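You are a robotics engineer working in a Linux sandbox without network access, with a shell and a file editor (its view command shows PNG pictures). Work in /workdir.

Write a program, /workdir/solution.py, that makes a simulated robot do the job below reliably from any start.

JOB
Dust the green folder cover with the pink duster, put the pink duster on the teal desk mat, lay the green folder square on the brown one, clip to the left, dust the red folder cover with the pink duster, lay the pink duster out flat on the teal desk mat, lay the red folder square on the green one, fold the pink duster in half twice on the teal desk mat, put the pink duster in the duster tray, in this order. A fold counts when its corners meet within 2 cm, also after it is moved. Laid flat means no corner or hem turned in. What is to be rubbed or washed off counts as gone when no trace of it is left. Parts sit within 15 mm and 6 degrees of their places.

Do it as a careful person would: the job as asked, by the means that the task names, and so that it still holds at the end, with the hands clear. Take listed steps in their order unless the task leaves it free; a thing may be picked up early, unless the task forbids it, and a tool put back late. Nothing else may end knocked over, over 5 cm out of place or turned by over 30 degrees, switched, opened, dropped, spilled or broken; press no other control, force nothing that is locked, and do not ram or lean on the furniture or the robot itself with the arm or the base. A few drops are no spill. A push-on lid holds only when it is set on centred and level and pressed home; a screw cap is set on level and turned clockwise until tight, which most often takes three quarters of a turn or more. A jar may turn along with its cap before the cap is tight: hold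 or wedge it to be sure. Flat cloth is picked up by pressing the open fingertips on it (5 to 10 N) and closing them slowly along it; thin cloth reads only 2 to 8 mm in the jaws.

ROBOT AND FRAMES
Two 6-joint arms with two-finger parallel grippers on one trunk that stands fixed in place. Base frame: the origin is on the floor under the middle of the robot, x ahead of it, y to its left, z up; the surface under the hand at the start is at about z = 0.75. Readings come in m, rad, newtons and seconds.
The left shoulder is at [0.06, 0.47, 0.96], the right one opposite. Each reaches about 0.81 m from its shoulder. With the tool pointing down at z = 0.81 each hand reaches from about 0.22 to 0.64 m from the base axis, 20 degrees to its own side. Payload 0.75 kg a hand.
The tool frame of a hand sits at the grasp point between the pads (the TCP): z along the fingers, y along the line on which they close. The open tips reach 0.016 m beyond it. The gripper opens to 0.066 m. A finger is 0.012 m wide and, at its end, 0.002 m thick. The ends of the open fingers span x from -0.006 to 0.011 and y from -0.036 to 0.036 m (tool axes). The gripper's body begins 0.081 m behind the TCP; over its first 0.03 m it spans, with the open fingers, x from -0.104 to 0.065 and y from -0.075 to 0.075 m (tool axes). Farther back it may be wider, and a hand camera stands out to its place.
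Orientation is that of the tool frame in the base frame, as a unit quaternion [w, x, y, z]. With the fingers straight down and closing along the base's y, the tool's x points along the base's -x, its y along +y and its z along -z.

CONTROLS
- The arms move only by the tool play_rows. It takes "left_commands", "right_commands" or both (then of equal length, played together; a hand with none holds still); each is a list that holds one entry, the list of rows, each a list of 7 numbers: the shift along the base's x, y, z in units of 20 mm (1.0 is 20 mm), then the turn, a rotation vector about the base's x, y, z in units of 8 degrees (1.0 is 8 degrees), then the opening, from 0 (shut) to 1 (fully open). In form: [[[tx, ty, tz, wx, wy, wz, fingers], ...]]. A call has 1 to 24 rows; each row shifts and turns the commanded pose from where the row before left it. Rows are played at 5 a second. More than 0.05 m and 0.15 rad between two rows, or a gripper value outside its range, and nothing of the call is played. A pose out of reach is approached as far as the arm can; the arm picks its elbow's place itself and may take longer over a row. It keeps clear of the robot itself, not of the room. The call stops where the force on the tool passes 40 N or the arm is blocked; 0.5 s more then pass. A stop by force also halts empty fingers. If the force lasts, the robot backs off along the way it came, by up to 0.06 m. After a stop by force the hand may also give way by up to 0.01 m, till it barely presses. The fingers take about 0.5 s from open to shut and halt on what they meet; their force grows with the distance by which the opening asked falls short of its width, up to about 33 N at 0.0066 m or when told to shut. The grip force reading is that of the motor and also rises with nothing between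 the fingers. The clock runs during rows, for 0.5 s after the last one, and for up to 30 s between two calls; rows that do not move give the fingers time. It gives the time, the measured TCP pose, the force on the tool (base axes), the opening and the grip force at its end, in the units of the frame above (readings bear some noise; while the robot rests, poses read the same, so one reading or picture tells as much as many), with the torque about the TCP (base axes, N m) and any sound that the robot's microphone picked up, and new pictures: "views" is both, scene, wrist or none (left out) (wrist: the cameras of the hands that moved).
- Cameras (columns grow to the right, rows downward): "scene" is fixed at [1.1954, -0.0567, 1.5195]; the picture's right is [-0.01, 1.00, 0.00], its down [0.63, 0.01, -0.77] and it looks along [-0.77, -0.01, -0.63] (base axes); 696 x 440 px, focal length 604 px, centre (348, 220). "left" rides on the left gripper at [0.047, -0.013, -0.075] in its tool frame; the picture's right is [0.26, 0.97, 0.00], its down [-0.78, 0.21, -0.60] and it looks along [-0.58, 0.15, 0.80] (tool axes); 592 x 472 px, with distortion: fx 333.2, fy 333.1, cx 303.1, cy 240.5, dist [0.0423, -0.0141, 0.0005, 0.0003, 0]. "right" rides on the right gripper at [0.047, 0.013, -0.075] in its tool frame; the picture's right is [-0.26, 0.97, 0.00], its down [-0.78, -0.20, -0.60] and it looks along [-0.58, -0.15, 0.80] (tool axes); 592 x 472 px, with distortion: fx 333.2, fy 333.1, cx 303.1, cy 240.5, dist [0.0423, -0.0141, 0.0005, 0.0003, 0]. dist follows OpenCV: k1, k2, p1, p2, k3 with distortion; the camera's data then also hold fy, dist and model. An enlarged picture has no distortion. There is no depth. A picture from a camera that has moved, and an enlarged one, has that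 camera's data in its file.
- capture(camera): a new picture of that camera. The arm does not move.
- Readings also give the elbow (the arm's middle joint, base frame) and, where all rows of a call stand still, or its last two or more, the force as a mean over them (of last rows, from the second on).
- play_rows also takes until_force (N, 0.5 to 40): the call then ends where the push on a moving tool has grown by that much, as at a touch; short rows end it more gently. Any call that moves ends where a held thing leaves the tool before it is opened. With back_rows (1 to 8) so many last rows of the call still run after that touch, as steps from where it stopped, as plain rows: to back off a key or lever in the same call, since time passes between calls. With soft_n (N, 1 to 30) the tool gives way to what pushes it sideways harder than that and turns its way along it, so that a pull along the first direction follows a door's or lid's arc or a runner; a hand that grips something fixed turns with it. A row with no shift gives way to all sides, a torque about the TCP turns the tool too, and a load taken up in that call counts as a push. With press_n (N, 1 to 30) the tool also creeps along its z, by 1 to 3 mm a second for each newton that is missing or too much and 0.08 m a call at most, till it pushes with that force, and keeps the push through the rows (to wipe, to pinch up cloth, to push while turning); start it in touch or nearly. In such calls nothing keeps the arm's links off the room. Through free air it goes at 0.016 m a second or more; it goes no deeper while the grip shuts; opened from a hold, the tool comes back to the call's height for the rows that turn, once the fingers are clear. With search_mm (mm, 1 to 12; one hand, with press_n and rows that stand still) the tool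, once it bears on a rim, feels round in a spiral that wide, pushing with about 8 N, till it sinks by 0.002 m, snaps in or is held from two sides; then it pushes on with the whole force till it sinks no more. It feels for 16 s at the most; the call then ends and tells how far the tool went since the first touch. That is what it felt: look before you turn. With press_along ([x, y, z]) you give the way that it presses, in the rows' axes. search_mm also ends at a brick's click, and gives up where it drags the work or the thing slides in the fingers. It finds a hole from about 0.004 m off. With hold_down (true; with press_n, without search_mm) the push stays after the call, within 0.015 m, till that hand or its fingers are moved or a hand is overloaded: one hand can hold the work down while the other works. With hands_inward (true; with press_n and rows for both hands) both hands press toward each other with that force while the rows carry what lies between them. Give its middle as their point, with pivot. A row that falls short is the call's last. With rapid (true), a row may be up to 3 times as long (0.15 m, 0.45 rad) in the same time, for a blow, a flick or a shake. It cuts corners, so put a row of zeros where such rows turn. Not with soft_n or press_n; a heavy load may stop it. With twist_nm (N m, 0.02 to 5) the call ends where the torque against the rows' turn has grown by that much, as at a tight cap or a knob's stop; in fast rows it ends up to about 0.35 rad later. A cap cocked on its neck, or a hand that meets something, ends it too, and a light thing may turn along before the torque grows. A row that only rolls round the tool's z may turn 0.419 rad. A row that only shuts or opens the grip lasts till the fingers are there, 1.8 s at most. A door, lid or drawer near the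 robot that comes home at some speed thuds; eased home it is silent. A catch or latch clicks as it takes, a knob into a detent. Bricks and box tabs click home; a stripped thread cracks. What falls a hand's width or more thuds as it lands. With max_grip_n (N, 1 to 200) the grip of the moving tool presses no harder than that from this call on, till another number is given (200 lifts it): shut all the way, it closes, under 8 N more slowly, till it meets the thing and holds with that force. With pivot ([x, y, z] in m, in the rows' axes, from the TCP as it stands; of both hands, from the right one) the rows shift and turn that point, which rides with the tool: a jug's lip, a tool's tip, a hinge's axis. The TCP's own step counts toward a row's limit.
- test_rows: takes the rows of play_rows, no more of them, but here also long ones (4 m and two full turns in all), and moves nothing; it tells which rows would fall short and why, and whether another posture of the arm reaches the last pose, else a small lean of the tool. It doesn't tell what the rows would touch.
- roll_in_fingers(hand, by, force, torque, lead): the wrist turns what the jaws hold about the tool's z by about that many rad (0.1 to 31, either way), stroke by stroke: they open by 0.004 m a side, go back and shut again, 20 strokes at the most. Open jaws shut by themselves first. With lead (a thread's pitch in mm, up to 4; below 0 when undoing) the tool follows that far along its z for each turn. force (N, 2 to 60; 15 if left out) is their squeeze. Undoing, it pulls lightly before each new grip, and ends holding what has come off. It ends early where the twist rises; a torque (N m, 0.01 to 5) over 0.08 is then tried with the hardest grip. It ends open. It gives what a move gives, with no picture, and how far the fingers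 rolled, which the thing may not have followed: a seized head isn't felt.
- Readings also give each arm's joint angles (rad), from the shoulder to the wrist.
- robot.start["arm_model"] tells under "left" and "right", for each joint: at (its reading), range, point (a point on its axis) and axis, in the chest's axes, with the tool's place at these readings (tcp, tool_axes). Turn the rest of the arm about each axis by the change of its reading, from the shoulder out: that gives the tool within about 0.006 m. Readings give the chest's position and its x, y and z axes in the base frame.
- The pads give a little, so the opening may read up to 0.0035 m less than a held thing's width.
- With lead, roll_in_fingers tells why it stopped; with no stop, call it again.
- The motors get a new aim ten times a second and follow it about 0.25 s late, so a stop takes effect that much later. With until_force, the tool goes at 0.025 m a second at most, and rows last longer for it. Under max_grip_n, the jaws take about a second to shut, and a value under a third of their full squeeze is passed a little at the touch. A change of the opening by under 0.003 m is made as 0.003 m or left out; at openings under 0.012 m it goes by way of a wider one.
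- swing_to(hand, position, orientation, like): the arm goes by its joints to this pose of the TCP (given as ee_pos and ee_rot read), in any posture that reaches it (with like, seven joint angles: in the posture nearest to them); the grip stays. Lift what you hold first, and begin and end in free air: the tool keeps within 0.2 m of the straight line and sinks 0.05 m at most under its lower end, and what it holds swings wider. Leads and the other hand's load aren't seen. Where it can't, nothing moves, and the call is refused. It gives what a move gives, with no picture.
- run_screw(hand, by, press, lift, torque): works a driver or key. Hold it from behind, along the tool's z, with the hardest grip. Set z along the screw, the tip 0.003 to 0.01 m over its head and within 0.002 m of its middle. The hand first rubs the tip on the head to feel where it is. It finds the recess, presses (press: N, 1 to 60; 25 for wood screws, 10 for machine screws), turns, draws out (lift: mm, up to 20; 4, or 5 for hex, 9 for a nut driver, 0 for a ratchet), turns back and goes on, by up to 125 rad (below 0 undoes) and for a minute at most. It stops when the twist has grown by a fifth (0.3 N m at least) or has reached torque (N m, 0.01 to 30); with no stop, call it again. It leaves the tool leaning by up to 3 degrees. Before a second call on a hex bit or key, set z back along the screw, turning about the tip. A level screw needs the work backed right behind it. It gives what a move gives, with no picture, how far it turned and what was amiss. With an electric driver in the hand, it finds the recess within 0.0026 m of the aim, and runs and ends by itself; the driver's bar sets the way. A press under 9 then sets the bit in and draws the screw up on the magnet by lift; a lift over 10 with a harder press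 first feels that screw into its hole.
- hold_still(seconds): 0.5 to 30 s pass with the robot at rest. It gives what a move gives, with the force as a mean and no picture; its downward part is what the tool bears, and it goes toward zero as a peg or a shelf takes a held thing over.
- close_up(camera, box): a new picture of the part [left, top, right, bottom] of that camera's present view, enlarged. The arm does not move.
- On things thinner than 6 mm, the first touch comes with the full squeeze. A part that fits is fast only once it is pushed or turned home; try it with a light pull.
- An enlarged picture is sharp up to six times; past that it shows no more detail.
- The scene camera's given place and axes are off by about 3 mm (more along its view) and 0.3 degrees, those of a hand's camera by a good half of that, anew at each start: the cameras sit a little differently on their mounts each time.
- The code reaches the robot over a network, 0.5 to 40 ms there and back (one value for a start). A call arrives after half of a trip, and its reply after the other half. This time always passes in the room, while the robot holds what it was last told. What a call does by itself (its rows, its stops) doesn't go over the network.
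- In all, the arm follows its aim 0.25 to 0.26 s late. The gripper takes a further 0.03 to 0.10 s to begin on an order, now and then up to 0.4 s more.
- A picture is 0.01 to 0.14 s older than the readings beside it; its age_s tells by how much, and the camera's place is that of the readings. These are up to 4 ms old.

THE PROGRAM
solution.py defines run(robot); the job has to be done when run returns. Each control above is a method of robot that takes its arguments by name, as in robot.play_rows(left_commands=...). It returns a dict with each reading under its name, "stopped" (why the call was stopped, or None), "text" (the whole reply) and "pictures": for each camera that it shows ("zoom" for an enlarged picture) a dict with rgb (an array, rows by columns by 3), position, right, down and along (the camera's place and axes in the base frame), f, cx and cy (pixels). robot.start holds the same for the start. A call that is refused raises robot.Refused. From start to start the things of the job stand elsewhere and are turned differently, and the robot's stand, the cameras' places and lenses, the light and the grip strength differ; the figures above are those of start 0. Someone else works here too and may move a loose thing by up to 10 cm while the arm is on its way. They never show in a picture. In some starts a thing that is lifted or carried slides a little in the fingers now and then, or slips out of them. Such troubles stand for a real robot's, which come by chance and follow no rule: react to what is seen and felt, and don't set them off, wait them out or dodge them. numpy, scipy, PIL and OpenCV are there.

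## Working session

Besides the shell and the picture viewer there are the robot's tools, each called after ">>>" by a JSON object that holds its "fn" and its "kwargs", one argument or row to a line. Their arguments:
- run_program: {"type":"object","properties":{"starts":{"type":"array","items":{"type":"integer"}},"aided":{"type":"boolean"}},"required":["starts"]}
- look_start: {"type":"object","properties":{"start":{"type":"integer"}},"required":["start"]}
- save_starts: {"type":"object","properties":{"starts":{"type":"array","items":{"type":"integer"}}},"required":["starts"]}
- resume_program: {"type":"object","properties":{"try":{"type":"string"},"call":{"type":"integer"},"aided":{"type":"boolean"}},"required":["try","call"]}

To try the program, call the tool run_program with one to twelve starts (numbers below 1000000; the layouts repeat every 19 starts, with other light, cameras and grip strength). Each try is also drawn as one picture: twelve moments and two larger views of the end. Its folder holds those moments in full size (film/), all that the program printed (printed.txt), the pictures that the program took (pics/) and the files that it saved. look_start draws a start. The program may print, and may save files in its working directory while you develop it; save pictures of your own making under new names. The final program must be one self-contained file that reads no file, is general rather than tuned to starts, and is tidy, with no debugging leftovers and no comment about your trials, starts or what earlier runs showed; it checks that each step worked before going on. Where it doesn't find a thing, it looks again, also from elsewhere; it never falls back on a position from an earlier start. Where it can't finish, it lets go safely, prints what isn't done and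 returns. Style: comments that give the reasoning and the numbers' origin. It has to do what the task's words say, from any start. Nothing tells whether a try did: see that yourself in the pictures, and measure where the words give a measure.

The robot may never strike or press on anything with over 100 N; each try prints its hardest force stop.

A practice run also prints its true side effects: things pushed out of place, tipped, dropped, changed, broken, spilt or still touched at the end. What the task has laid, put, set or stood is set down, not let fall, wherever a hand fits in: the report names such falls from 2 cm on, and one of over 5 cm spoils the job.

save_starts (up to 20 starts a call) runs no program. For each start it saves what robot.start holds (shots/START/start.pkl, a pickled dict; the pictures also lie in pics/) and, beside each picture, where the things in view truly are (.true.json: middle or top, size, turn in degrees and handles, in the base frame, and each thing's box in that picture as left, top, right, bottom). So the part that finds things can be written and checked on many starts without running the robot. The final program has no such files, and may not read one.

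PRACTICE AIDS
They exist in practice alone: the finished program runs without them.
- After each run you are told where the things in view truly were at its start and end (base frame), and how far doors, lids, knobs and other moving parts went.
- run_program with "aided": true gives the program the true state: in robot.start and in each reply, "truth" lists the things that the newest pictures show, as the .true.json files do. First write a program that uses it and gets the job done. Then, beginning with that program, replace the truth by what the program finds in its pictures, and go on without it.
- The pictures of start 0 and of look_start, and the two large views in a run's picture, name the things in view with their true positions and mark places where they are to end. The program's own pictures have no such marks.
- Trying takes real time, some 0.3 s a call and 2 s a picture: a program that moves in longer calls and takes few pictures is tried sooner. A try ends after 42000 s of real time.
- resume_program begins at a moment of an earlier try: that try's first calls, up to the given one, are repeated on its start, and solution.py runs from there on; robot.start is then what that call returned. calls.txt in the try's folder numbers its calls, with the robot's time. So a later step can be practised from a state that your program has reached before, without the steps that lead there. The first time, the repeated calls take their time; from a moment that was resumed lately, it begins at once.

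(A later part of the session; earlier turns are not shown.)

```bash
cd /workdir; cat dev/m_kin.py dev/m_move.py dev/m_dbg.py
```

```text
import copy

import numpy as np
import cv2
from scipy import ndimage, optimize
from scipy.spatial.transform import Rotation

LEFT, RIGHT = "left", "right"
X, Y, Z = np.eye(3)
TIP = 0.016             # the fingertips lie this far beyond the TCP
JAW = 0.066             # full opening

# Link lengths and joint ranges as given in robot.start["arm_model"].
SHOULDER = {LEFT: np.array([0.06, 0.47, 0.96]), RIGHT: np.array([0.06, -0.47, 0.96])}
UPPER_ARM, FOREARM, HAND = 0.3059, 0.3000, 0.1997
UPPER_ARM_AT_ZERO = 1.3747          # elevation of the upper arm when its joint reads zero
JOINT_LOW = np.array([-3.05, -1.81, 0.035, -3.05, -1.83, -3.05])
JOINT_HIGH = np.array([3.05, 1.22, 3.10, 3.05, 2.19, 3.05])
LINK_TO_TOOL = np.array([[0.0, 0, 1], [0, 1, 0], [-1, 0, 0]])
WRIST_REACH = 0.590                 # short of the stretched arm (0.606), where it cannot be steered
DOWN = np.diag([-1.0, 1.0, -1.0])   # fingers down, closing along y


def vec(*values):
    return np.array(values, float)


def unit(v):
    return np.asarray(v, float) / np.linalg.norm(v)


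def turn(axis, angle):
    return Rotation.from_rotvec(np.asarray(axis, float) * angle).as_matrix()


def turn_between(a, b):
    """Rotation vector, in base axes, that takes orientation a to b."""
    return Rotation.from_matrix(b @ a.T).as_rotvec()


def forward(side, q):
    """TCP, tool axes and Jacobian for joint angles in the right arm's sense."""
    yaw = turn(Z, q[0])
    upper = yaw @ turn(Y, q[1] - UPPER_ARM_AT_ZERO)
    fore = yaw @ turn(Y, q[1] + q[2] - np.pi / 2)
    link = fore @ turn(X, q[3]) @ turn(Y, q[4])
    shoulder = SHOULDER[side]
    elbow = shoulder + UPPER_ARM * upper[:, 0]
    wrist = elbow + FOREARM * fore[:, 0]
    tcp = wrist + HAND * link[:, 0]
    axes = [Z, yaw[:, 1], yaw[:, 1], fore[:, 0], link[:, 1], link[:, 0]]
    points = [shoulder, shoulder, elbow, wrist, wrist, wrist]
    jacobian = np.array([np.r_[np.cross(a, tcp - p), a] for a, p in zip(axes, points)]).T
    return tcp, link @ turn(X, q[5]) @ LINK_TO_TOOL, jacobian


def inverse(side, tcp, rot):
    """Joint angles with the elbow up and the wrist bent downward."""
    to_wrist = tcp - HAND * rot[:, 2] - SHOULDER[side]
    length = min(np.linalg.norm(to_wrist), UPPER_ARM + FOREARM - 1e-6)
    slope = np.arctan2(to_wrist[2], np.hypot(*to_wrist[:2]))
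    upper = slope + np.arccos((UPPER_ARM**2 + length**2 - FOREARM**2) / (2 * UPPER_ARM * length))
    fore = slope - np.arccos((FOREARM**2 + length**2 - UPPER_ARM**2) / (2 * FOREARM * length))
    yaw = np.arctan2(to_wrist[1], to_wrist[0])
    wrist = (turn(Z, yaw) @ turn(Y, -fore)).T @ rot @ LINK_TO_TOOL.T
    pitch = UPPER_ARM_AT_ZERO - upper
    return np.r_[yaw, pitch, np.pi / 2 - pitch - fore, Rotation.from_matrix(wrist).as_euler("XYX")]


# ----------------------------------------------------------------------------- moving

ROW_SHIFT, ROW_TURN = 0.020, np.radians(8)      # units of a row
MAX_SHIFT, MAX_TURN = 0.045, 0.14               # per row, just under the robot's limits
ROWS_PER_CALL = 24


def pointing(yaw=0.0, lean=0.0, toward=0.0):
    """Fingers down, closing along y turned by yaw, the tips leaning toward an azimuth (degrees)."""
    azimuth = np.radians(toward)
    axis = vec(np.sin(azimuth), -np.cos(azimuth), 0)
    return turn(axis, np.radians(lean)) @ turn(Z, np.radians(yaw)) @ DOWN


def wrist_distance(side, tip, rot):
    return np.linalg.norm(tip - (HAND + TIP) * rot[:, 2] - SHOULDER[side])


def within_reach(side, tip, rot, axis=None):
    """The orientation, leant outward (about axis, if given) no more than reaching the tip needs."""
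    outward = unit(tip - SHOULDER[side])
    best = np.cross(rot[:, 2], outward)
    axis = unit(best) if axis is None else unit(axis) * np.sign(axis @ best)
    leant = [turn(axis, a) @ rot for a in np.radians(np.arange(0, 75, 0.5))]
    distances = np.array([wrist_distance(side, tip, r) for r in leant])
    good = np.flatnonzero(distances <= WRIST_REACH)
    return leant[good[0] if len(good) else distances.argmin()]


class Path:
    """Poses of the point between the fingertips, one for each row."""

    def __init__(self, hand):
        self.hand, self.side = hand, hand.side
        self.tip, self.rot, self.grip = hand.aim, hand.aim_rot, hand.grip
        self.poses = []

    def to(self, tip=None, rot=None, grip=None, step=MAX_SHIFT, rows=1):
        tip = self.tip if tip is None else np.array(tip, float)
        rot = within_reach(self.side, tip, self.rot if rot is None else rot)
        grip = self.grip if grip is None else grip
        shift, rotation = tip - self.tip, turn_between(self.rot, rot)
        rows = int(np.ceil(max(rows, np.linalg.norm(shift) / step, np.linalg.norm(rotation) / 0.11) - 1e-6))
        for share in np.arange(1, rows + 1) / rows:
            place = self.tip + share * shift
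            self.poses.append((place, within_reach(self.side, place, turn(rotation, share) @ self.rot),
                               self.grip + share * (grip - self.grip)))
        self.tip, self.rot, self.grip = tip, rot, grip
        return self

    def by(self, shift, **how):
        return self.to(self.tip + shift, **how)


class Hand:
    """One arm: its latest readings, and its aim, which the soft joints follow only roughly."""

    def __init__(self, robot, side):
        self.robot, self.side = robot, side
        self.read(robot.start)
        self.aim, self.aim_rot, self.grip = self.tip, self.rot, min(self.width, JAW)

    def read(self, reply):
        w, x, y, z = reply[self.side + "_ee_rot"]
        self.rot = Rotation.from_quat([x, y, z, w]).as_matrix()
        self.tip = np.array(reply[self.side + "_ee_pos"]) + TIP * self.rot[:, 2]
        self.force = np.array(reply.get(self.side + "_mean force") or reply[self.side + "_force"])
        self.width = reply[self.side + "_gripper_width"]

    def path(self):
        return Path(self)

    def rows(self, poses):
        rows, tcp, rot = [], self.aim - TIP * self.aim_rot[:, 2], self.aim_rot
        for tip, next_rot, grip in poses:
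            shift, rotation = tip - TIP * next_rot[:, 2] - tcp, turn_between(rot, next_rot)
            shift *= min(1, 0.0499 / max(np.linalg.norm(shift), 1e-9))
            rotation *= min(1, 0.149 / max(np.linalg.norm(rotation), 1e-9))
            rows.append([*(shift / ROW_SHIFT).tolist(), *(rotation / ROW_TURN).tolist(), float(np.clip(grip / JAW, 0, 1))])
            tcp, rot = tcp + shift, turn(rotation, 1) @ rot
        return rows, tcp + TIP * rot[:, 2], rot

    def to(self, tip=None, rot=None, grip=None, step=MAX_SHIFT, rows=1, **options):
        return play(self.path().to(tip, rot, grip, step, rows), **options)

    def by(self, shift, **how):
        return self.to(self.aim + shift, **how)


def play(*paths, **options):
    """Follow the paths of one or both hands together; returns why they ended early, or None."""
    length = max(len(path.poses) for path in paths)
    for path in paths:
        path.poses += [(path.tip, path.rot, path.grip)] * (length - len(path.poses))
    for first in range(0, length, ROWS_PER_CALL):
        plans = [path.hand.rows(path.poses[first:first + ROWS_PER_CALL]) for path in paths]
        commands = {path.side + "_commands": [plan[0]] for path, plan in zip(paths, plans)}
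        reply = paths[0].hand.robot.play_rows(**commands, **options)
        why = reply["stopped"] or ("out of reach" if "out of reach" in reply["text"] else None)
        for path, (rows, end, end_rot) in zip(paths, plans):
            hand = path.hand
            hand.read(reply)
            hand.grip = rows[-1][6] * JAW
            if why is None:
                hand.aim, hand.aim_rot = end, end_rot
            elif "row's line" in why:
                line = unit(end - hand.aim)
                hand.aim = hand.aim + line * ((hand.tip - hand.aim) @ line)
            else:
                hand.aim, hand.aim_rot = hand.tip, hand.rot
            trace(hand, reply, options)
        if why:
            return why
    return None


def in_step(*moves, step=MAX_SHIFT, rows=1):
    """Extend several paths, each given as (path, tip, rot), so that they arrive together."""
    for path, tip, rot in moves:
        rot = within_reach(path.side, tip, path.rot if rot is None else rot)
        rows = max(rows, np.linalg.norm(tip - path.tip) / step, np.linalg.norm(turn_between(path.rot, rot)) / 0.11)
    for path, tip, rot in moves:
        path.to(tip, rot, rows=rows)


import time, pickle, sys
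np.set_printoptions(precision=4,suppress=True,linewidth=200)
LOG=[]; T0=time.time(); LAST={}
def note(*a):
    with open('trace.txt','a') as f: print(*a,file=f)
def mm(v): return np.round(np.asarray(v)*1000).astype(int).tolist()
def trace(h,l,options):
    s=h.side; LAST.update(l)
    LOG.append((s,h.aim,h.aim_rot,{k:v for k,v in l.items() if k!='pictures'},options)); pickle.dump(LOG,open('log.pkl','wb'))
    f=sys._getframe(2)
    while f.f_code.co_name in('to','by','play'): f=f.f_back
    extra=(l['stopped'] or '')[:90]+' '.join(x[:110] for x in l['text'].split('\n') if 'reach' in x or 'sound' in x or 'heard' in x)
    note(f"{f.f_code.co_name[:10]}:{f.f_lineno} t={l['time_s']:.1f} {s[0]} {mm(h.tip)} e={mm(h.tip-h.aim)} ln={np.degrees(np.arccos(-h.rot[2,2])):.0f} F={np.round(h.force).astype(int).tolist()} w={h.width*1000:.1f} g={l[s+'_grasp_force']:.0f} {extra}".replace(', ',' '))
def zoom(robot,c,r=.15):
    if 'cam' not in LAST: LAST['cam']=robot.start['pictures']['scene'] if 'scene' in robot.start.get('pictures',{}) else robot.capture(camera='scene')['pictures']['scene']
    p=LAST['cam']
    d=np.array(c)-p['position']; a=d@p['along']; u=p['cx']+p['f']*(d@p['right'])/a; v=p['cy']+p['f']*(d@p['down'])/a; k=p['f']*r/a
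    return robot.close_up(camera='scene',box=[int(max(0,u-k)),int(max(0,v-k*.63)),int(min(696,u+k)),int(min(440,v+k*.63))])
def truth(reply,name):
    return [t for t in reply['truth'] if t['name']==name and 'centre' in t][0]
KEYS={(444,249):0,(444,271):1,(463,272):2,(436,216):3,(386,151):4,(399,188):5,(411,171):6,(458,252):7,(439,227):8,(451,164):9,(385,102):10,(504,257):11,(481,257):12,(499,256):13,(402,167):14,(439,226):15,(424,273):16,(491,262):17,(459,271):18}
```

```bash
cd /workdir; cat dev/t7.py; cat dev/lib.py dev/sheet.py
```

```text
def setup(robot):
    global L,R,G,C,RB,oc
    RB=robot
    L,R=Hand(robot,LEFT),Hand(robot,RIGHT)
    d=truth(robot.start,'pink duster'); g=truth(robot.start,'green folder')
    G=np.array(g['centre']); G[2]=.813; oc=np.array(d['own_corners']); C=np.array(d['centre'])
    return KEYS[(int(round(G[0]*1000)),int(round(G[1]*1000)))]
def cloth(tag,c=None,r=.26):
    t=[t for t in zoom(RB,C if c is None else c,r)['truth'] if t['name']=='pink duster']
    if not t: note('##',tag,'not seen'); return None
    t=t[0]; o=np.array(t['own_corners']); note('##',tag,str(mm(o)).replace(', ',' '),t['lies_open'],t['top_z'])
    return o
def park():
    play(L.path().to(vec(.3,.4,1.02),DOWN),R.path().to(vec(.3,-.4,1.02),DOWN))

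def descend(targets,**o):
    play(*[h.path().to(t+.15*Z,r,w).to(t+.11*Z,r,step=.025) for h,t,r,w in targets],views='wrist')
    play(*[h.path().to(t+.025*Z,r,step=.025) for h,t,r,w in targets],views='wrist')
    for h,t,r,w in targets: h.aim=h.tip-.003*Z
    play(*[h.path().to(t-.001*Z,r,step=.012) for h,t,r,w in targets],**o)
def pinch(make,press,least=.002,slow=False):
    todo=None
    for k in range(3):
        targets=[t for t in make() if todo is None or t[0] in todo]
        descend(targets,views='wrist')
        hs=[t[0] for t in targets]
        play(*[h.path().to(rows=4).to(grip=0,rows=3 if slow else 1) for h in hs],press_n=press+2*k,views='wrist')
        play(*[h.path().by(.015*Z,step=.01) for h in hs]); cloth('after')
        todo=[h for h in hs if h.width<least]
        note('## widths',[round(h.width*1000,1) for h in hs])
        if not todo: return True
        play(*[h.path().to(grip=.04).by(.06*Z) for h in todo])
    return False
def lay(ends,back,n,drag,shift=np.zeros(3),tag=''):
    way=[(n+drag+.015,n+.025,1),(n+.015,n,.8),(.46*n+.015,.69*n,.4),(.18*n+.012,.37*n,.1),(.04*n+.008,.145*n,0),(0,0,0)]
    def go(pts,step):
        ps=[h.path() for h,_,_ in ends]
        for b,z,k in pts: in_step(*[(p,e+back*b+z*Z+shift*k,r) for p,(h,e,r) in zip(ps,ends)],step=step)
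        return play(*ps)
    go([(way[0][0],n+.045,1)],.04); cloth('hang'+tag,ends[0][1]*.5+ends[-1][1]*.5+back*n+.08*Z,.3)
    go(way,.025); return cloth('laid'+tag)
def release(hs,w,**o):
    play(*[h.path().to(rows=2 if o else 1).to(grip=w) for h in hs],**o); play(*[h.path().by(.08*Z,step=.02) for h in hs])
RL,RR=pointing(-90),pointing(90)
def side_targets(a,b,s,w,off):
    left=unit((a-b)*vec(1,1,0)); ahead=np.cross(left,Z); yaw=np.degrees(np.arctan2(ahead[1],ahead[0]))
    A=a+ahead*off-left*s; B=b+ahead*off+left*s; A[2]=B[2]=.759
    return [(L,A,within_reach(LEFT,A+.03*Z,pointing(yaw-90),ahead),w),(R,B,within_reach(RIGHT,B+.03*Z,pointing(yaw+90),ahead),w)]

def scoop(h,E,inward,lean,w,gap,slide,yaw):
    az=np.degrees(np.arctan2(inward[1],inward[0])); r=pointing(yaw,lean,az); th=np.radians(lean)
    T=E-gap*inward+w/2*(inward*np.cos(th)+Z*np.sin(th)); T[2]=.754+w/2*np.sin(th)
    descend([(h,T+.002*Z,r,w)],views='wrist')
    play(h.path().to(rows=4),press_n=2,press_along=[0,0,-1])
    d=w/4*np.sin(th)
    p=h.path()
    if slide: p.by(inward*slide,step=.008)
    play(p.by(-d*Z,grip=w/2,rows=2).by(-(d-.003)*Z,grip=0,rows=2).to(rows=3),views='wrist')
    cloth('scooped'); note('## widths',round(h.width*1000,1))
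    return r
def full(kind,a,b):
    park(); s=.018
    for h,y,r in((L,.11,RL),(R,-.11,RR)):
        for x,z,rr in((-.1,.25,DOWN),(-.1,.12,DOWN),(-.1,.25,r),(.05,.2,r)): h.to(C+vec(x,y,z+.04),rr); h.to(C+vec(x,y,z),rr,views='wrist')
        park()
    w0=w1=.066
    def near():
        o=cloth('look'); return side_targets(o[0],o[1],s,w0,w0/2+.008)
    if not pinch(near,7): return 'pinch0'
    span=.297-2*s; n=.27-w0-.008
    A=vec(C[0]-.145+.27-n-w0/2,C[1]+span/2,.761); B=A-span*Y
    play(L.path().by(vec(.06,0,.12)),R.path().by(vec(.06,0,.12)))
    lay([(L,A,RL),(R,B,RR)],X,n,.04,.025*Y,'0')
    release([L,R],.066,press_n=4); park(); cloth('flat')
    def mid():
        o=cloth('look'); return side_targets((o[0]+o[3])/2,(o[1]+o[2])/2,s,w1,0.003)
    if not pinch(mid,7): return 'pinch1'
    n=.135-w1/2
    play(L.path().by(vec(0,0,n+.05),step=.025),R.path().by(vec(0,0,n+.05),step=.025)); cloth('lift1',C+.08*Z)
    A=vec(C[0]-.09,C[1]+span/2,.768); B=A-span*Y
    lay([(L,A,RL),(R,B,RR)],X,n,.04,tag='1')
    release([L,R],.03); park(); o=cloth('fold1')
    note('## gaps1',mm(o[0]-o[3]),mm(o[1]-o[2]))
    E=o.mean(0)-.128*X
    if kind=='edge':
        r=scoop(R,E,X,a,.055,.008,b,90); n=.18
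        play(R.path().by(vec(0,0,.08),step=.02)); cloth('lift2a',C+.05*Z)
        r=pointing(90,45,0)
        play(R.path().by(vec(0,0,.14),rot=r,step=.025)); cloth('lift2',C+.08*Z)
        lay([(R,vec(C[0]-.04,C[1]+.12,.78),r)],-Y,n,.04,tag='2')
        release([R],.04)
    elif kind=='mid':
        def mid2():
            o=cloth('look'); P=o.mean(0)-(.128-a)*X; P[2]=.768
            return [(R,P,within_reach(RIGHT,P+.03*Z,DOWN,Y),.066)]
        pinch(mid2,b); n=.15
        play(R.path().by(vec(0,0,n+.06),step=.025)); cloth('lift2',C+.08*Z)
        lay([(R,vec(C[0]-.05,C[1]+.11,.775),DOWN)],-Y,n,.04,tag='2')
        release([R],.035)
    else:
        P=(o[1]+o[2])/2-.05*X; Q=(o[0]+o[3])/2-.05*X; scoop(R,P,Y,a,.045,.008,b,0)
        P=R.aim; Q=vec(Q[0],Q[1]-.07,.775)
        play(R.path().by(vec(0,-.02,.08),step=.02).by(vec(0,0,.06),rot=DOWN,step=.02)); o=cloth('lift2'); Q=(o[0]+o[3])/2-.05*X-.022*Y; Q[2]=.775
        play(R.path().to(Q+vec(0,-.05,.11),pointing(0,15,-90),step=.02).to(Q+.04*Z,pointing(0,15,-90),step=.02).to(Q,step=.012)); cloth('laid2')
        release([R],.045)
    park(); o=cloth('fold2')
    gap=lambda o:max(np.linalg.norm(a-b) for a in o for b in o)
    note('## gaps2',mm(o-o.mean(0)),mm(gap(o))); return mm(gap(o))
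def run(robot):
    s=setup(robot)
    V={0:('edge',20,0),1:('edge',35,.012),2:('edge',45,.02),7:('mid',.03,9),8:('end',40,.02),16:('mid',.045,12)}
    print(full(*V[s]))
import pickle,json,glob,sys
for part in ('m_kin','m_move','m_see'): exec(open(f'/workdir/dev/{part}.py').read())
np.set_printoptions(precision=1,suppress=True,linewidth=200)
def loadpic(f):
    p=json.load(open(f[:-4]+'.json')); p['rgb']=cv2.imread(f)[...,::-1].copy(); return p
def start_truth(s):
    seen={}
    for c in ['scene','left','right']:
        for t in json.load(open(f'/workdir/shots/{s}/pics/000_{c}.true.json'))['things']:
            if 'centre' in t: seen[t['name']]=t
    return seen
def tpose(t): return Pose(*t['centre'][:2],t['foot_top_z'][1],np.radians(t['yaw']+90))
def err(p,t): return np.r_[(p.middle-t.middle)[:2]*1000,np.degrees(p.yaw-t.yaw)]
def draw(im,view,pose,shape,col=(255,255,0)):
    for u,v in view.pixels(pose.middle+shape[0]@pose.axes.T): cv2.circle(im,(int(round(u)),int(round(v))),1,col,-1)
def sheet(ims,cols,f='/workdir/tmp/a.png',k=1):
    ims=[cv2.resize(np.ascontiguousarray(i).astype('u1'),None,fx=k,fy=k,interpolation=cv2.INTER_AREA) for i in ims]
    h=max(i.shape[0] for i in ims); w=max(i.shape[1] for i in ims); W=np.zeros((h*((len(ims)+cols-1)//cols),w*cols,3),'u1')
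    for n,i in enumerate(ims): W[n//cols*h:n//cols*h+i.shape[0],n%cols*w:n%cols*w+i.shape[1]]=i if i.ndim==3 else i[...,None]
    cv2.imwrite(f,W[...,::-1])
import sys,glob,os
from PIL import Image, ImageDraw
# usage: sheet.py run pattern cols width [first last]
run=sorted(glob.glob('runs/*'))[-1] if sys.argv[1]=='last' else glob.glob('runs/'+sys.argv[1]+'*')[0]
fs=sorted(glob.glob(run+'/'+sys.argv[2])); cols=int(sys.argv[3]); w=int(sys.argv[4])
if len(sys.argv)>5:
    sel=sys.argv[5]
    if ':' in sel: fs=fs[slice(*[int(x) if x else None for x in sel.split(':')])]
    else: fs=[fs[int(i)] for i in sel.split(',')]
hh=int(w*440/696); W=Image.new('RGB',(w*cols,hh*((len(fs)+cols-1)//cols)))
for i,f in enumerate(fs):
    im=Image.open(f).convert('RGB'); k=min(w/im.width,hh/im.height); im=im.resize((int(im.width*k),int(im.height*k)),Image.LANCZOS); ImageDraw.Draw(im).text((3,3),os.path.basename(f),fill=(255,255,0))
    W.paste(im,((i%cols)*w,(i//cols)*hh))
W.save('tmp/a.png'); print(run,len(fs))
```

```bash
cd /workdir; for s in 0 1 2 7 8 16; do echo == $s; grep '##' runs/009_start$s/trace.txt; done
```

```text
== 0
## look [[365 58 758] [364 -234 757] [633 -233 757] [633 45 757]] 0.99 0.778
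## after [[389 56 757] [387 -232 757] [609 -239 757] [619 59 758]] 0.93 0.778
## widths [6.4, 4.4]
## hang0 [[652 75 961] [641 -203 967] [647 -207 777] [653 66 773]] 0.23 1.001
## laid0 [[400 67 756] [383 -234 757] [606 -244 757] [618 55 758]] 0.86 0.782
## flat [[388 61 762] [364 -230 757] [606 -244 757] [618 54 758]] 0.89 0.783
## look [[388 61 762] [364 -230 757] [606 -244 757] [618 54 758]] 0.89 0.783
## after [[393 61 762] [384 -235 758] [583 -243 757] [594 51 757]] 0.79 0.778
## widths [4.4, 7.3]
## lift1 [[476 33 758] [478 -251 803] [494 -238 800] [515 49 807]] 0.14 0.916
## hang1 [[587 38 765] [545 -246 806] [568 -232 802] [591 54 824]] 0.17 0.918
## laid1 [[557 38 757] [504 -251 760] [515 -235 763] [508 61 763]] 0.47 0.783
## fold1 [[557 38 757] [504 -251 760] [515 -235 763] [508 61 763]] 0.52 0.778
## gaps1 [49, -23, -6] [-11, -16, -3]
## scooped [[557 39 757] [504 -251 760] [517 -232 763] [508 60 764]] 0.53 0.777
## widths 5.9
## lift2a [[534 31 757] [501 -252 760] [504 -228 764] [484 49 763]] 0.49 0.828
## lift2 [[406 -50 767] [406 -98 769] [425 -114 799] [402 -20 802]] 0.17 0.973
## hang2 [[442 -188 798] [462 -233 803] [484 -245 835] [447 -181 826]] 0.17 1.004
## laid2 [[434 -137 758] [455 -151 764] [478 -135 767] [444 -85 757]] 0.31 0.788
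## fold2 [[434 -137 758] [457 -151 764] [478 -133 766] [444 -85 757]] 0.31 0.795
## gaps2 [[-19, -11, -3], [4, -24, 3], [25, -7, 5], [-9, 41, -4]] 68
== 1
## look [[357 59 758] [351 -233 757] [620 -237 757] [625 42 757]] 0.98 0.778
## after [[379 58 757] [378 -228 757] [605 -238 757] [597 56 757]] 0.91 0.777
## widths [4.8, 5.2]
## hang0 [[626 80 957] [636 -197 965] [675 -199 772] [632 83 784]] 0.21 1.001
## laid0 [[373 58 757] [400 -234 756] [608 -225 757] [588 72 758]] 0.83 0.781
## flat [[343 52 757] [395 -231 757] [608 -224 757] [588 72 758]] 0.87 0.78
## look [[343 52 757] [395 -231 757] [608 -224 757] [588 72 758]] 0.87 0.78
## after [[366 60 759] [396 -231 757] [577 -230 757] [566 66 759]] 0.74 0.783
## widths [8.0, 6.4]
## lift1 [[449 72 798] [524 -211 768] [508 -244 846] [474 43 793]] 0.15 0.914
## hang1 [[559 71 806] [550 -219 769] [553 -248 854] [563 37 800]] 0.16 0.918
## laid1 [[499 73 757] [533 -219 766] [477 -254 757] [510 41 764]] 0.49 0.783
## fold1 [[499 73 757] [533 -219 766] [487 -251 757] [509 42 764]] 0.55 0.778
## gaps1 [-10, 31, -7] [46, 32, 9]
## scooped [[499 74 757] [533 -219 766] [487 -251 757] [509 42 764]] 0.55 0.778
## widths 4.4
## lift2a [[481 70 757] [525 -217 767] [475 -242 759] [489 36 764]] 0.49 0.835
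## lift2 [[365 -59 781] [371 -82 771] [409 -94 796] [411 -45 810]] 0.18 0.973
## hang2 [[411 -180 818] [442 -205 805] [466 -216 832] [455 -165 846]] 0.16 1.01
## laid2 [[407 -91 757] [442 -142 770] [476 -133 767] [453 -33 757]] 0.33 0.794
## fold2 [[407 -91 757] [442 -142 770] [477 -133 764] [453 -33 757]] 0.34 0.81
## gaps2 [[-38, 9, -5], [-3, -42, 8], [32, -33, 2], [8, 67, -5]] 110
== 2
## look [[346 60 758] [345 -232 757] [614 -231 757] [614 47 757]] 0.98 0.778
## after [[374 59 757] [366 -232 757] [597 -235 757] [598 63 758]] 0.92 0.778
## widths [6.2, 4.5]
## hang0 [[629 77 953] [625 -198 965] [662 -214 773] [669 81 775]] 0.23 1.001
## laid0 [[369 56 757] [365 -234 757] [598 -226 757] [592 71 758]] 0.87 0.785
## flat [[367 55 757] [349 -231 757] [598 -226 757] [592 71 758]] 0.88 0.788
## look [[367 55 757] [349 -231 757] [598 -226 757] [592 71 758]] 0.88 0.788
## after [[375 60 757] [377 -234 757] [576 -227 757] [572 67 757]] 0.78 0.784
## widths [4.8, 6.7]
## lift1 [[472 49 759] [467 -241 805] [482 -225 800] [492 66 807]] 0.13 0.916
## hang1 [[559 48 764] [555 -241 806] [573 -223 804] [572 63 818]] 0.18 0.916
## laid1 [[532 48 757] [482 -244 761] [495 -228 762] [486 68 763]] 0.48 0.785
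## fold1 [[532 47 757] [482 -244 761] [496 -228 762] [487 68 764]] 0.52 0.777
## gaps1 [45, -21, -7] [-14, -16, -1]
## scooped [[532 47 757] [482 -244 761] [496 -228 762] [487 68 764]] 0.53 0.776
## widths 6.2
## lift2a [[520 43 757] [478 -245 760] [485 -223 763] [475 59 764]] 0.49 0.83
## lift2 [[384 -57 758] [388 -104 767] [423 -118 798] [384 -25 791]] 0.15 0.968
## hang2 [[417 -190 797] [434 -223 805] [469 -234 837] [411 -158 825]] 0.14 1.006
## laid2 [[424 -150 758] [429 -150 768] [477 -130 764] [422 -88 757]] 0.3 0.792
## fold2 [[423 -148 757] [428 -149 768] [477 -128 765] [422 -88 757]] 0.32 0.795
## gaps2 [[-14, -20, -5], [-9, -21, 6], [40, 0, 3], [-15, 40, -5]] 68
== 7
## look [[346 60 758] [345 -232 757] [614 -231 757] [614 47 757]] 0.98 0.778
## after [[378 64 755] [368 -232 757] [599 -233 757] [591 64 758]] 0.9 0.782
## widths [6.3, 4.6]
## hang0 [[625 88 960] [625 -199 962] [682 -188 775] [653 100 799]] 0.22 1.0
## laid0 [[376 65 755] [390 -229 755] [597 -219 757] [577 78 757]] 0.84 0.782
## flat [[378 69 757] [387 -230 757] [598 -219 757] [577 78 757]] 0.85 0.777
## look [[378 69 757] [387 -230 757] [598 -219 757] [577 78 757]] 0.85 0.777
## after [[379 69 757] [389 -230 758] [588 -220 757] [563 75 757]] 0.81 0.775
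## widths [6.6, 3.8]
## lift1 [[421 57 758] [511 -221 772] [502 -221 800] [489 67 815]] 0.22 0.914
## hang1 [[501 57 757] [548 -234 771] [544 -226 802] [560 62 826]] 0.2 0.915
## laid1 [[502 55 757] [525 -238 760] [494 -232 763] [484 64 769]] 0.48 0.781
## fold1 [[502 55 757] [525 -238 760] [497 -230 763] [485 64 768]] 0.49 0.78
## gaps1 [17, -9, -11] [28, -8, -3]
## look [[502 55 757] [525 -238 760] [497 -230 763] [485 64 768]] 0.49 0.78
## after [[502 55 757] [523 -240 759] [491 -227 763] [469 51 764]] 0.48 0.79
## widths [7.3]
## lift2 [[466 -19 779] [456 -109 764] [444 -107 821] [437 -56 817]] 0.17 0.974
## hang2 [[496 -140 757] [473 -180 757] [466 -202 807] [473 -164 804]] 0.16 0.962
## laid2 [[489 -125 757] [458 -180 757] [460 -131 771] [463 -91 759]] 0.31 0.796
## fold2 [[489 -125 757] [456 -178 757] [464 -126 771] [462 -91 757]] 0.32 0.804
## gaps2 [[21, 5, -4], [-12, -48, -4], [-4, 4, 10], [-6, 39, -4]] 87
== 8
## look [[362 58 758] [363 -234 757] [633 -230 757] [630 48 757]] 0.98 0.778
## after [[370 58 758] [386 -235 757] [606 -235 757] [605 62 758]] 0.91 0.774
## widths [4.2, 8.3]
## hang0 [[655 75 941] [641 -198 961] [667 -208 785] [697 84 792]] 0.27 1.0
## laid0 [[405 60 755] [399 -233 755] [603 -235 757] [603 64 758]] 0.83 0.786
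## flat [[405 60 757] [388 -231 757] [603 -235 757] [604 64 758]] 0.85 0.789
## look [[405 60 757] [388 -231 757] [603 -235 757] [604 64 758]] 0.85 0.789
## after [[405 60 757] [390 -231 757] [548 -235 757] [573 57 759]] 0.7 0.786
## widths [3.6, 5.7]
## lift1 [[417 40 757] [498 -240 766] [497 -237 847] [521 53 825]] 0.31 0.914
## hang1 [[484 41 757] [531 -248 772] [547 -235 835] [571 55 831]] 0.27 0.916
## laid1 [[484 41 757] [540 -247 758] [474 -238 763] [484 59 770]] 0.46 0.779
## fold1 [[483 41 757] [540 -247 758] [484 -235 763] [485 60 769]] 0.5 0.786
## gaps1 [-2, -19, -12] [56, -12, -5]
## scooped [[484 41 757] [530 -246 759] [485 -230 770] [485 60 769]] 0.49 0.781
## widths 3.1
## lift2 [[484 41 757] [534 -247 760] [485 -233 911] [480 0 764]] 0.42 0.911
## laid2 [[484 41 757] [514 -185 789] [458 -4 797] [480 -1 764]] 0.31 0.804
## fold2 [[484 41 757] [484 -215 784] [437 22 789] [479 0 763]] 0.33 0.805
## gaps2 [[13, 79, -16], [13, -177, 11], [-34, 60, 16], [8, 38, -10]] 257
== 16
## look [[344 56 758] [346 -236 757] [615 -231 757] [612 47 757]] 1.0 0.778
## after [[366 52 756] [361 -230 757] [586 -241 757] [600 53 758]] 0.91 0.777
## widths [4.5, 4.6]
## hang0 [[622 71 953] [620 -199 957] [633 -227 790] [665 61 766]] 0.22 1.003
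## laid0 [[378 64 756] [391 -229 755] [577 -248 757] [599 46 758]] 0.84 0.778
## flat [[380 64 757] [388 -230 760] [577 -248 757] [599 46 758]] 0.87 0.774
## look [[380 64 757] [388 -230 760] [577 -248 757] [599 46 758]] 0.87 0.774
## after [[379 63 758] [392 -231 757] [549 -249 758] [585 42 759]] 0.75 0.777
## widths [6.2, 6.6]
## lift1 [[520 41 761] [466 -228 772] [488 -253 837] [510 35 798]] 0.14 0.916
## hang1 [[584 52 775] [549 -231 776] [549 -247 837] [573 43 811]] 0.16 0.918
## laid1 [[536 55 758] [514 -235 767] [455 -247 764] [502 45 764]] 0.52 0.78
## fold1 [[536 55 757] [514 -235 767] [463 -245 763] [503 45 764]] 0.57 0.784
## gaps1 [33, 10, -7] [51, 10, 4]
## look [[536 55 757] [514 -235 767] [463 -245 763] [503 45 764]] 0.57 0.784
## after [[535 56 758] [514 -234 767] [462 -236 764] [499 43 764]] 0.54 0.789
## widths [3.8]
## lift2 [[391 -50 757] [407 -133 757] [440 -108 804] [449 -73 806]] 0.14 0.971
## hang2 [[394 -125 757] [407 -140 757] [454 -199 793] [462 -162 793]] 0.14 0.957
## laid2 [[395 -125 757] [406 -141 756] [453 -129 778] [470 -126 757]] 0.29 0.801
## fold2 [[395 -125 757] [406 -141 756] [453 -130 778] [470 -126 757]] 0.31 0.793
## gaps2 [[-36, 6, -5], [-25, -10, -6], [22, 1, 16], [39, 5, -5]] 75
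```

```bash
cd /workdir; cat dev/m_see.py; python dev/sheet.py 009_start0 'pics/*zoom.png' 4 400
```

```text
# ----------------------------------------------------------------------------- seeing

# Sizes (length along x, width along y) and heights of the things of the job, in m.
TABLE_TOP, MAT_TOP, CLOTH_TOP = 0.750, 0.754, 0.759
MAT_SIZE, FOLDER_SIZE, TRAY_SIZE = (0.33, 0.37), (0.365, 0.233), (0.29, 0.225)
FOLDER_THICKNESS, TAB, TRAY_TOP = 0.014, 0.011, 0.785
DESK = (0.12, 0.90, -0.90, 0.55)        # the part of the desk that is searched: x and y ranges


class Pose:
    """Where a flat thing lies: its middle, at the height of its top, and its turn about z."""

    def __init__(self, x, y, z, yaw):
        self.middle, self.yaw = vec(x, y, z), yaw
        self.axes = turn(Z, yaw)
        self.ahead, self.left = self.axes[:, 0], self.axes[:, 1]

    def at(self, ahead, left, up=0.0):
        return self.middle + self.axes @ vec(ahead, left, up)

    def local(self, point):
        return (point - self.middle) @ self.axes

    def moved(self, x, y, yaw=0.0, z=0.0):
        return Pose(*(self.middle + vec(x, y, z)), self.yaw + yaw)


class View:
    """A picture with its camera; tells where points of the base frame lie in it."""

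    def __init__(self, picture):
        self.rgb = np.asarray(picture["rgb"], np.float32)
        self.position = np.array(picture["position"], float)
        self.axes = np.array([picture["right"], picture["down"], picture["along"]], float)
        self.focal = vec(picture["f"], picture.get("fy", picture["f"]))
        self.centre = vec(picture["cx"], picture["cy"])
        self.dist = np.array(picture.get("dist", np.zeros(5)), float)

    def corrected(self, rotation=np.eye(3), about=np.zeros(3), shift=np.zeros(3)):
        """The same picture from a camera turned about a point and shifted."""
        view = copy.copy(self)
        view.position = about + rotation @ (self.position - about) + shift
        view.axes = self.axes @ rotation.T
        return view

    def pixels(self, points):
        local = (np.asarray(points) - self.position) @ self.axes.T
        flat = local[..., :2] / np.maximum(local[..., 2:], 1e-3)
        square = np.minimum((flat**2).sum(-1, keepdims=True), 2.5)
        # The tangential terms shift a point by under half a pixel and are left out.
        return flat * (1 + self.dist[0] * square + self.dist[1] * square**2) * self.focal + self.centre - 0.5

    def sample(self, image, points):
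        """Values of a picture-sized array at the points; NaN outside the picture."""
        uv = self.pixels(points)
        return ndimage.map_coordinates(image, [uv[..., 1], uv[..., 0]], order=1, cval=np.nan, output=np.float32)

    def box(self, points, margin=6):
        uv = self.pixels(points)
        size = self.rgb.shape[1::-1]
        low = np.clip(uv.min(0) - margin, 0, np.subtract(size, 40))
        high = np.clip(uv.max(0) + margin, low + 40, size)
        return [int(v) for v in (*low, *high)]


def ramp(value, low, high):
    return np.clip((value - low) / (high - low), 0, 1)


def likeness(view, colour):
    """How much each pixel has the colour, 0 to 1. Ratios of channels stand up to exposure, and the
    limits lie midway between the things' own ratios, which leaves room for a colour cast."""
    r, g, b = np.moveaxis(cv2.GaussianBlur(view.rgb, (0, 0), 0.8) + 8, -1, 0)
    green_red, green_blue = np.log(g / r), np.log(g / b)
    if colour == "teal":
        return ramp(green_red, 0.15, 0.40) * ramp(green_blue, 0.42, 0.28)
    if colour == "green":
        return ramp(green_red, 0.20, 0.45) * ramp(green_blue, 0.24, 0.36)
    if colour == "red":
        return ramp(-green_red, 0.60, 0.80) * ramp(green_blue, 0.45, 0.30) * ramp(r, 45, 70)
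    if colour == "brown":
        return ramp(-green_red, 0.12, 0.25) * ramp(green_blue, 0.20, 0.40) * ramp(r, 75, 100)
    return ramp(np.minimum(np.minimum(r, g), b), 65, 105) * ramp(green_red, 0.30, 0.18) * ramp(green_blue, 0.40, 0.28)


class Plan:
    """A level grid in the base frame, to look at a picture from above."""

    def __init__(self, pose, x0, x1, y0, y1, cell):
        self.cell = cell
        ahead, left = np.meshgrid(np.arange(x0, x1, cell), np.arange(y0, y1, cell), indexing="ij")
        self.local = np.stack([ahead, left, np.zeros_like(left)], -1)
        self.points = pose.middle + self.local @ pose.axes.T

    @classmethod
    def of_desk(cls, height, cell=0.004):
        return cls(Pose(0, 0, height, 0), *DESK, cell)


def largest_patch(mask):
    labels, count = ndimage.label(mask)
    return labels == 1 + np.bincount(labels.ravel())[1:].argmax() if count else mask


def outline(corners, spacing=0.008):
    """Points along a counter-clockwise polygon, with their outward normals."""
    corners = np.array([(*corner, 0.0) for corner in corners])
    points, normals = [], []
    for a, b in zip(corners, np.roll(corners, -1, 0)):
        count = max(1, int(np.linalg.norm(b - a) / spacing))
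        points += [a + (b - a) * (i + 0.5) / count for i in range(count)]
        normals += [np.cross(unit(b - a), Z)] * count
    return np.array(points), np.array(normals)


def rectangle(length, width):
    return [(length / 2, -width / 2), (length / 2, width / 2), (-length / 2, width / 2), (-length / 2, -width / 2)]


MAT_OUTLINE = outline(rectangle(*MAT_SIZE))
TRAY_OUTLINE = outline(rectangle(*TRAY_SIZE))
FOLDER_OUTLINE = outline(rectangle(*FOLDER_SIZE)[:3] + [
    (-FOLDER_SIZE[0] / 2, -FOLDER_SIZE[1] / 2 - TAB), (-0.008, -FOLDER_SIZE[1] / 2 - TAB), (0.002, -FOLDER_SIZE[1] / 2)])


def edge_contrast(view, image, pose, shape, gap, thickness=0.0):
    """Mean of inside less outside along a thing's silhouette; it peaks at the thing's true pose.
    On sides that face the camera the silhouette runs along the thing's foot."""
    points, normals = pose.middle + shape[0] @ pose.axes.T, shape[1] @ pose.axes.T
    points = points - thickness * Z * (((view.position - points) * normals).sum(1, keepdims=True) > 0)
    offsets = gap * vec(0.2, 0.6, 1.0)[:, None, None] * normals
    values = view.sample(image, np.array([points - offsets, points + offsets]))
    return np.nan_to_num(values[0] - values[1]).mean()


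def climb(score, start, steps, gaps):
    """Maximise score(parameters, gap) by pattern search; the steps shrink with the gap."""
    best = np.array(start, float)
    for gap in gaps:
        value = score(best, gap)
        for scale in (0.6, 0.3, 0.12):
            for _ in range(25):
                moves = np.diag(steps) * gap * scale
                trials = np.r_[best + moves, best - moves]
                values = np.array([score(trial, gap) for trial in trials])
                # Moving along all rising axes at once gets along ridges that no single axis follows.
                slope = values[:len(best)] - values[len(best):]
                joint = best + slope / (np.abs(slope).max() + 1e-12) @ moves
                trials, values = np.r_[trials, [joint]], np.r_[values, score(joint, gap)]
                if values.max() <= value + 1e-6:
                    break
                best, value = trials[values.argmax()], values.max()
    return best, value


def fit_pose(view, image, guess, shape, thickness, gaps=(0.016, 0.008, 0.004)):
    def score(change, gap):
        return edge_contrast(view, image, guess.moved(*change), shape, gap, thickness)

    change, value = climb(score, np.zeros(3), (1, 1, 6), gaps)
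    return guess.moved(*change), value


def search_pose(view, image, height, size, shape, thickness, turns=range(-45, 46, 3)):
    """Try the thing's outline all over the desk, then refine the best places."""
    plan = Plan.of_desk(height - thickness / 2)
    seen = view.sample(image, plan.points)
    known, seen = np.isfinite(seen).astype(np.float32), np.nan_to_num(seen)
    found = []
    for yaw in np.radians(turns):
        window = Plan(Pose(0, 0, 0, -yaw), -0.24, 0.2401, -0.24, 0.2401, plan.cell).points
        outside = np.maximum(np.abs(window[..., 0]) - size[0] / 2, np.abs(window[..., 1]) - size[1] / 2)
        kernel = np.where(np.abs(outside) < 0.018, -np.sign(outside), 0).astype(np.float32)
        match = cv2.filter2D(seen - 0.5 * known, -1, kernel, borderType=cv2.BORDER_CONSTANT)
        found.append((match.max(), Pose(*plan.points.reshape(-1, 3)[match.argmax(), :2], height, yaw)))
    found.sort(key=lambda entry: -entry[0])
    return max((fit_pose(view, image, pose, shape, thickness) for _, pose in found[:3]), key=lambda entry: entry[1])
runs/009_start0 17
```

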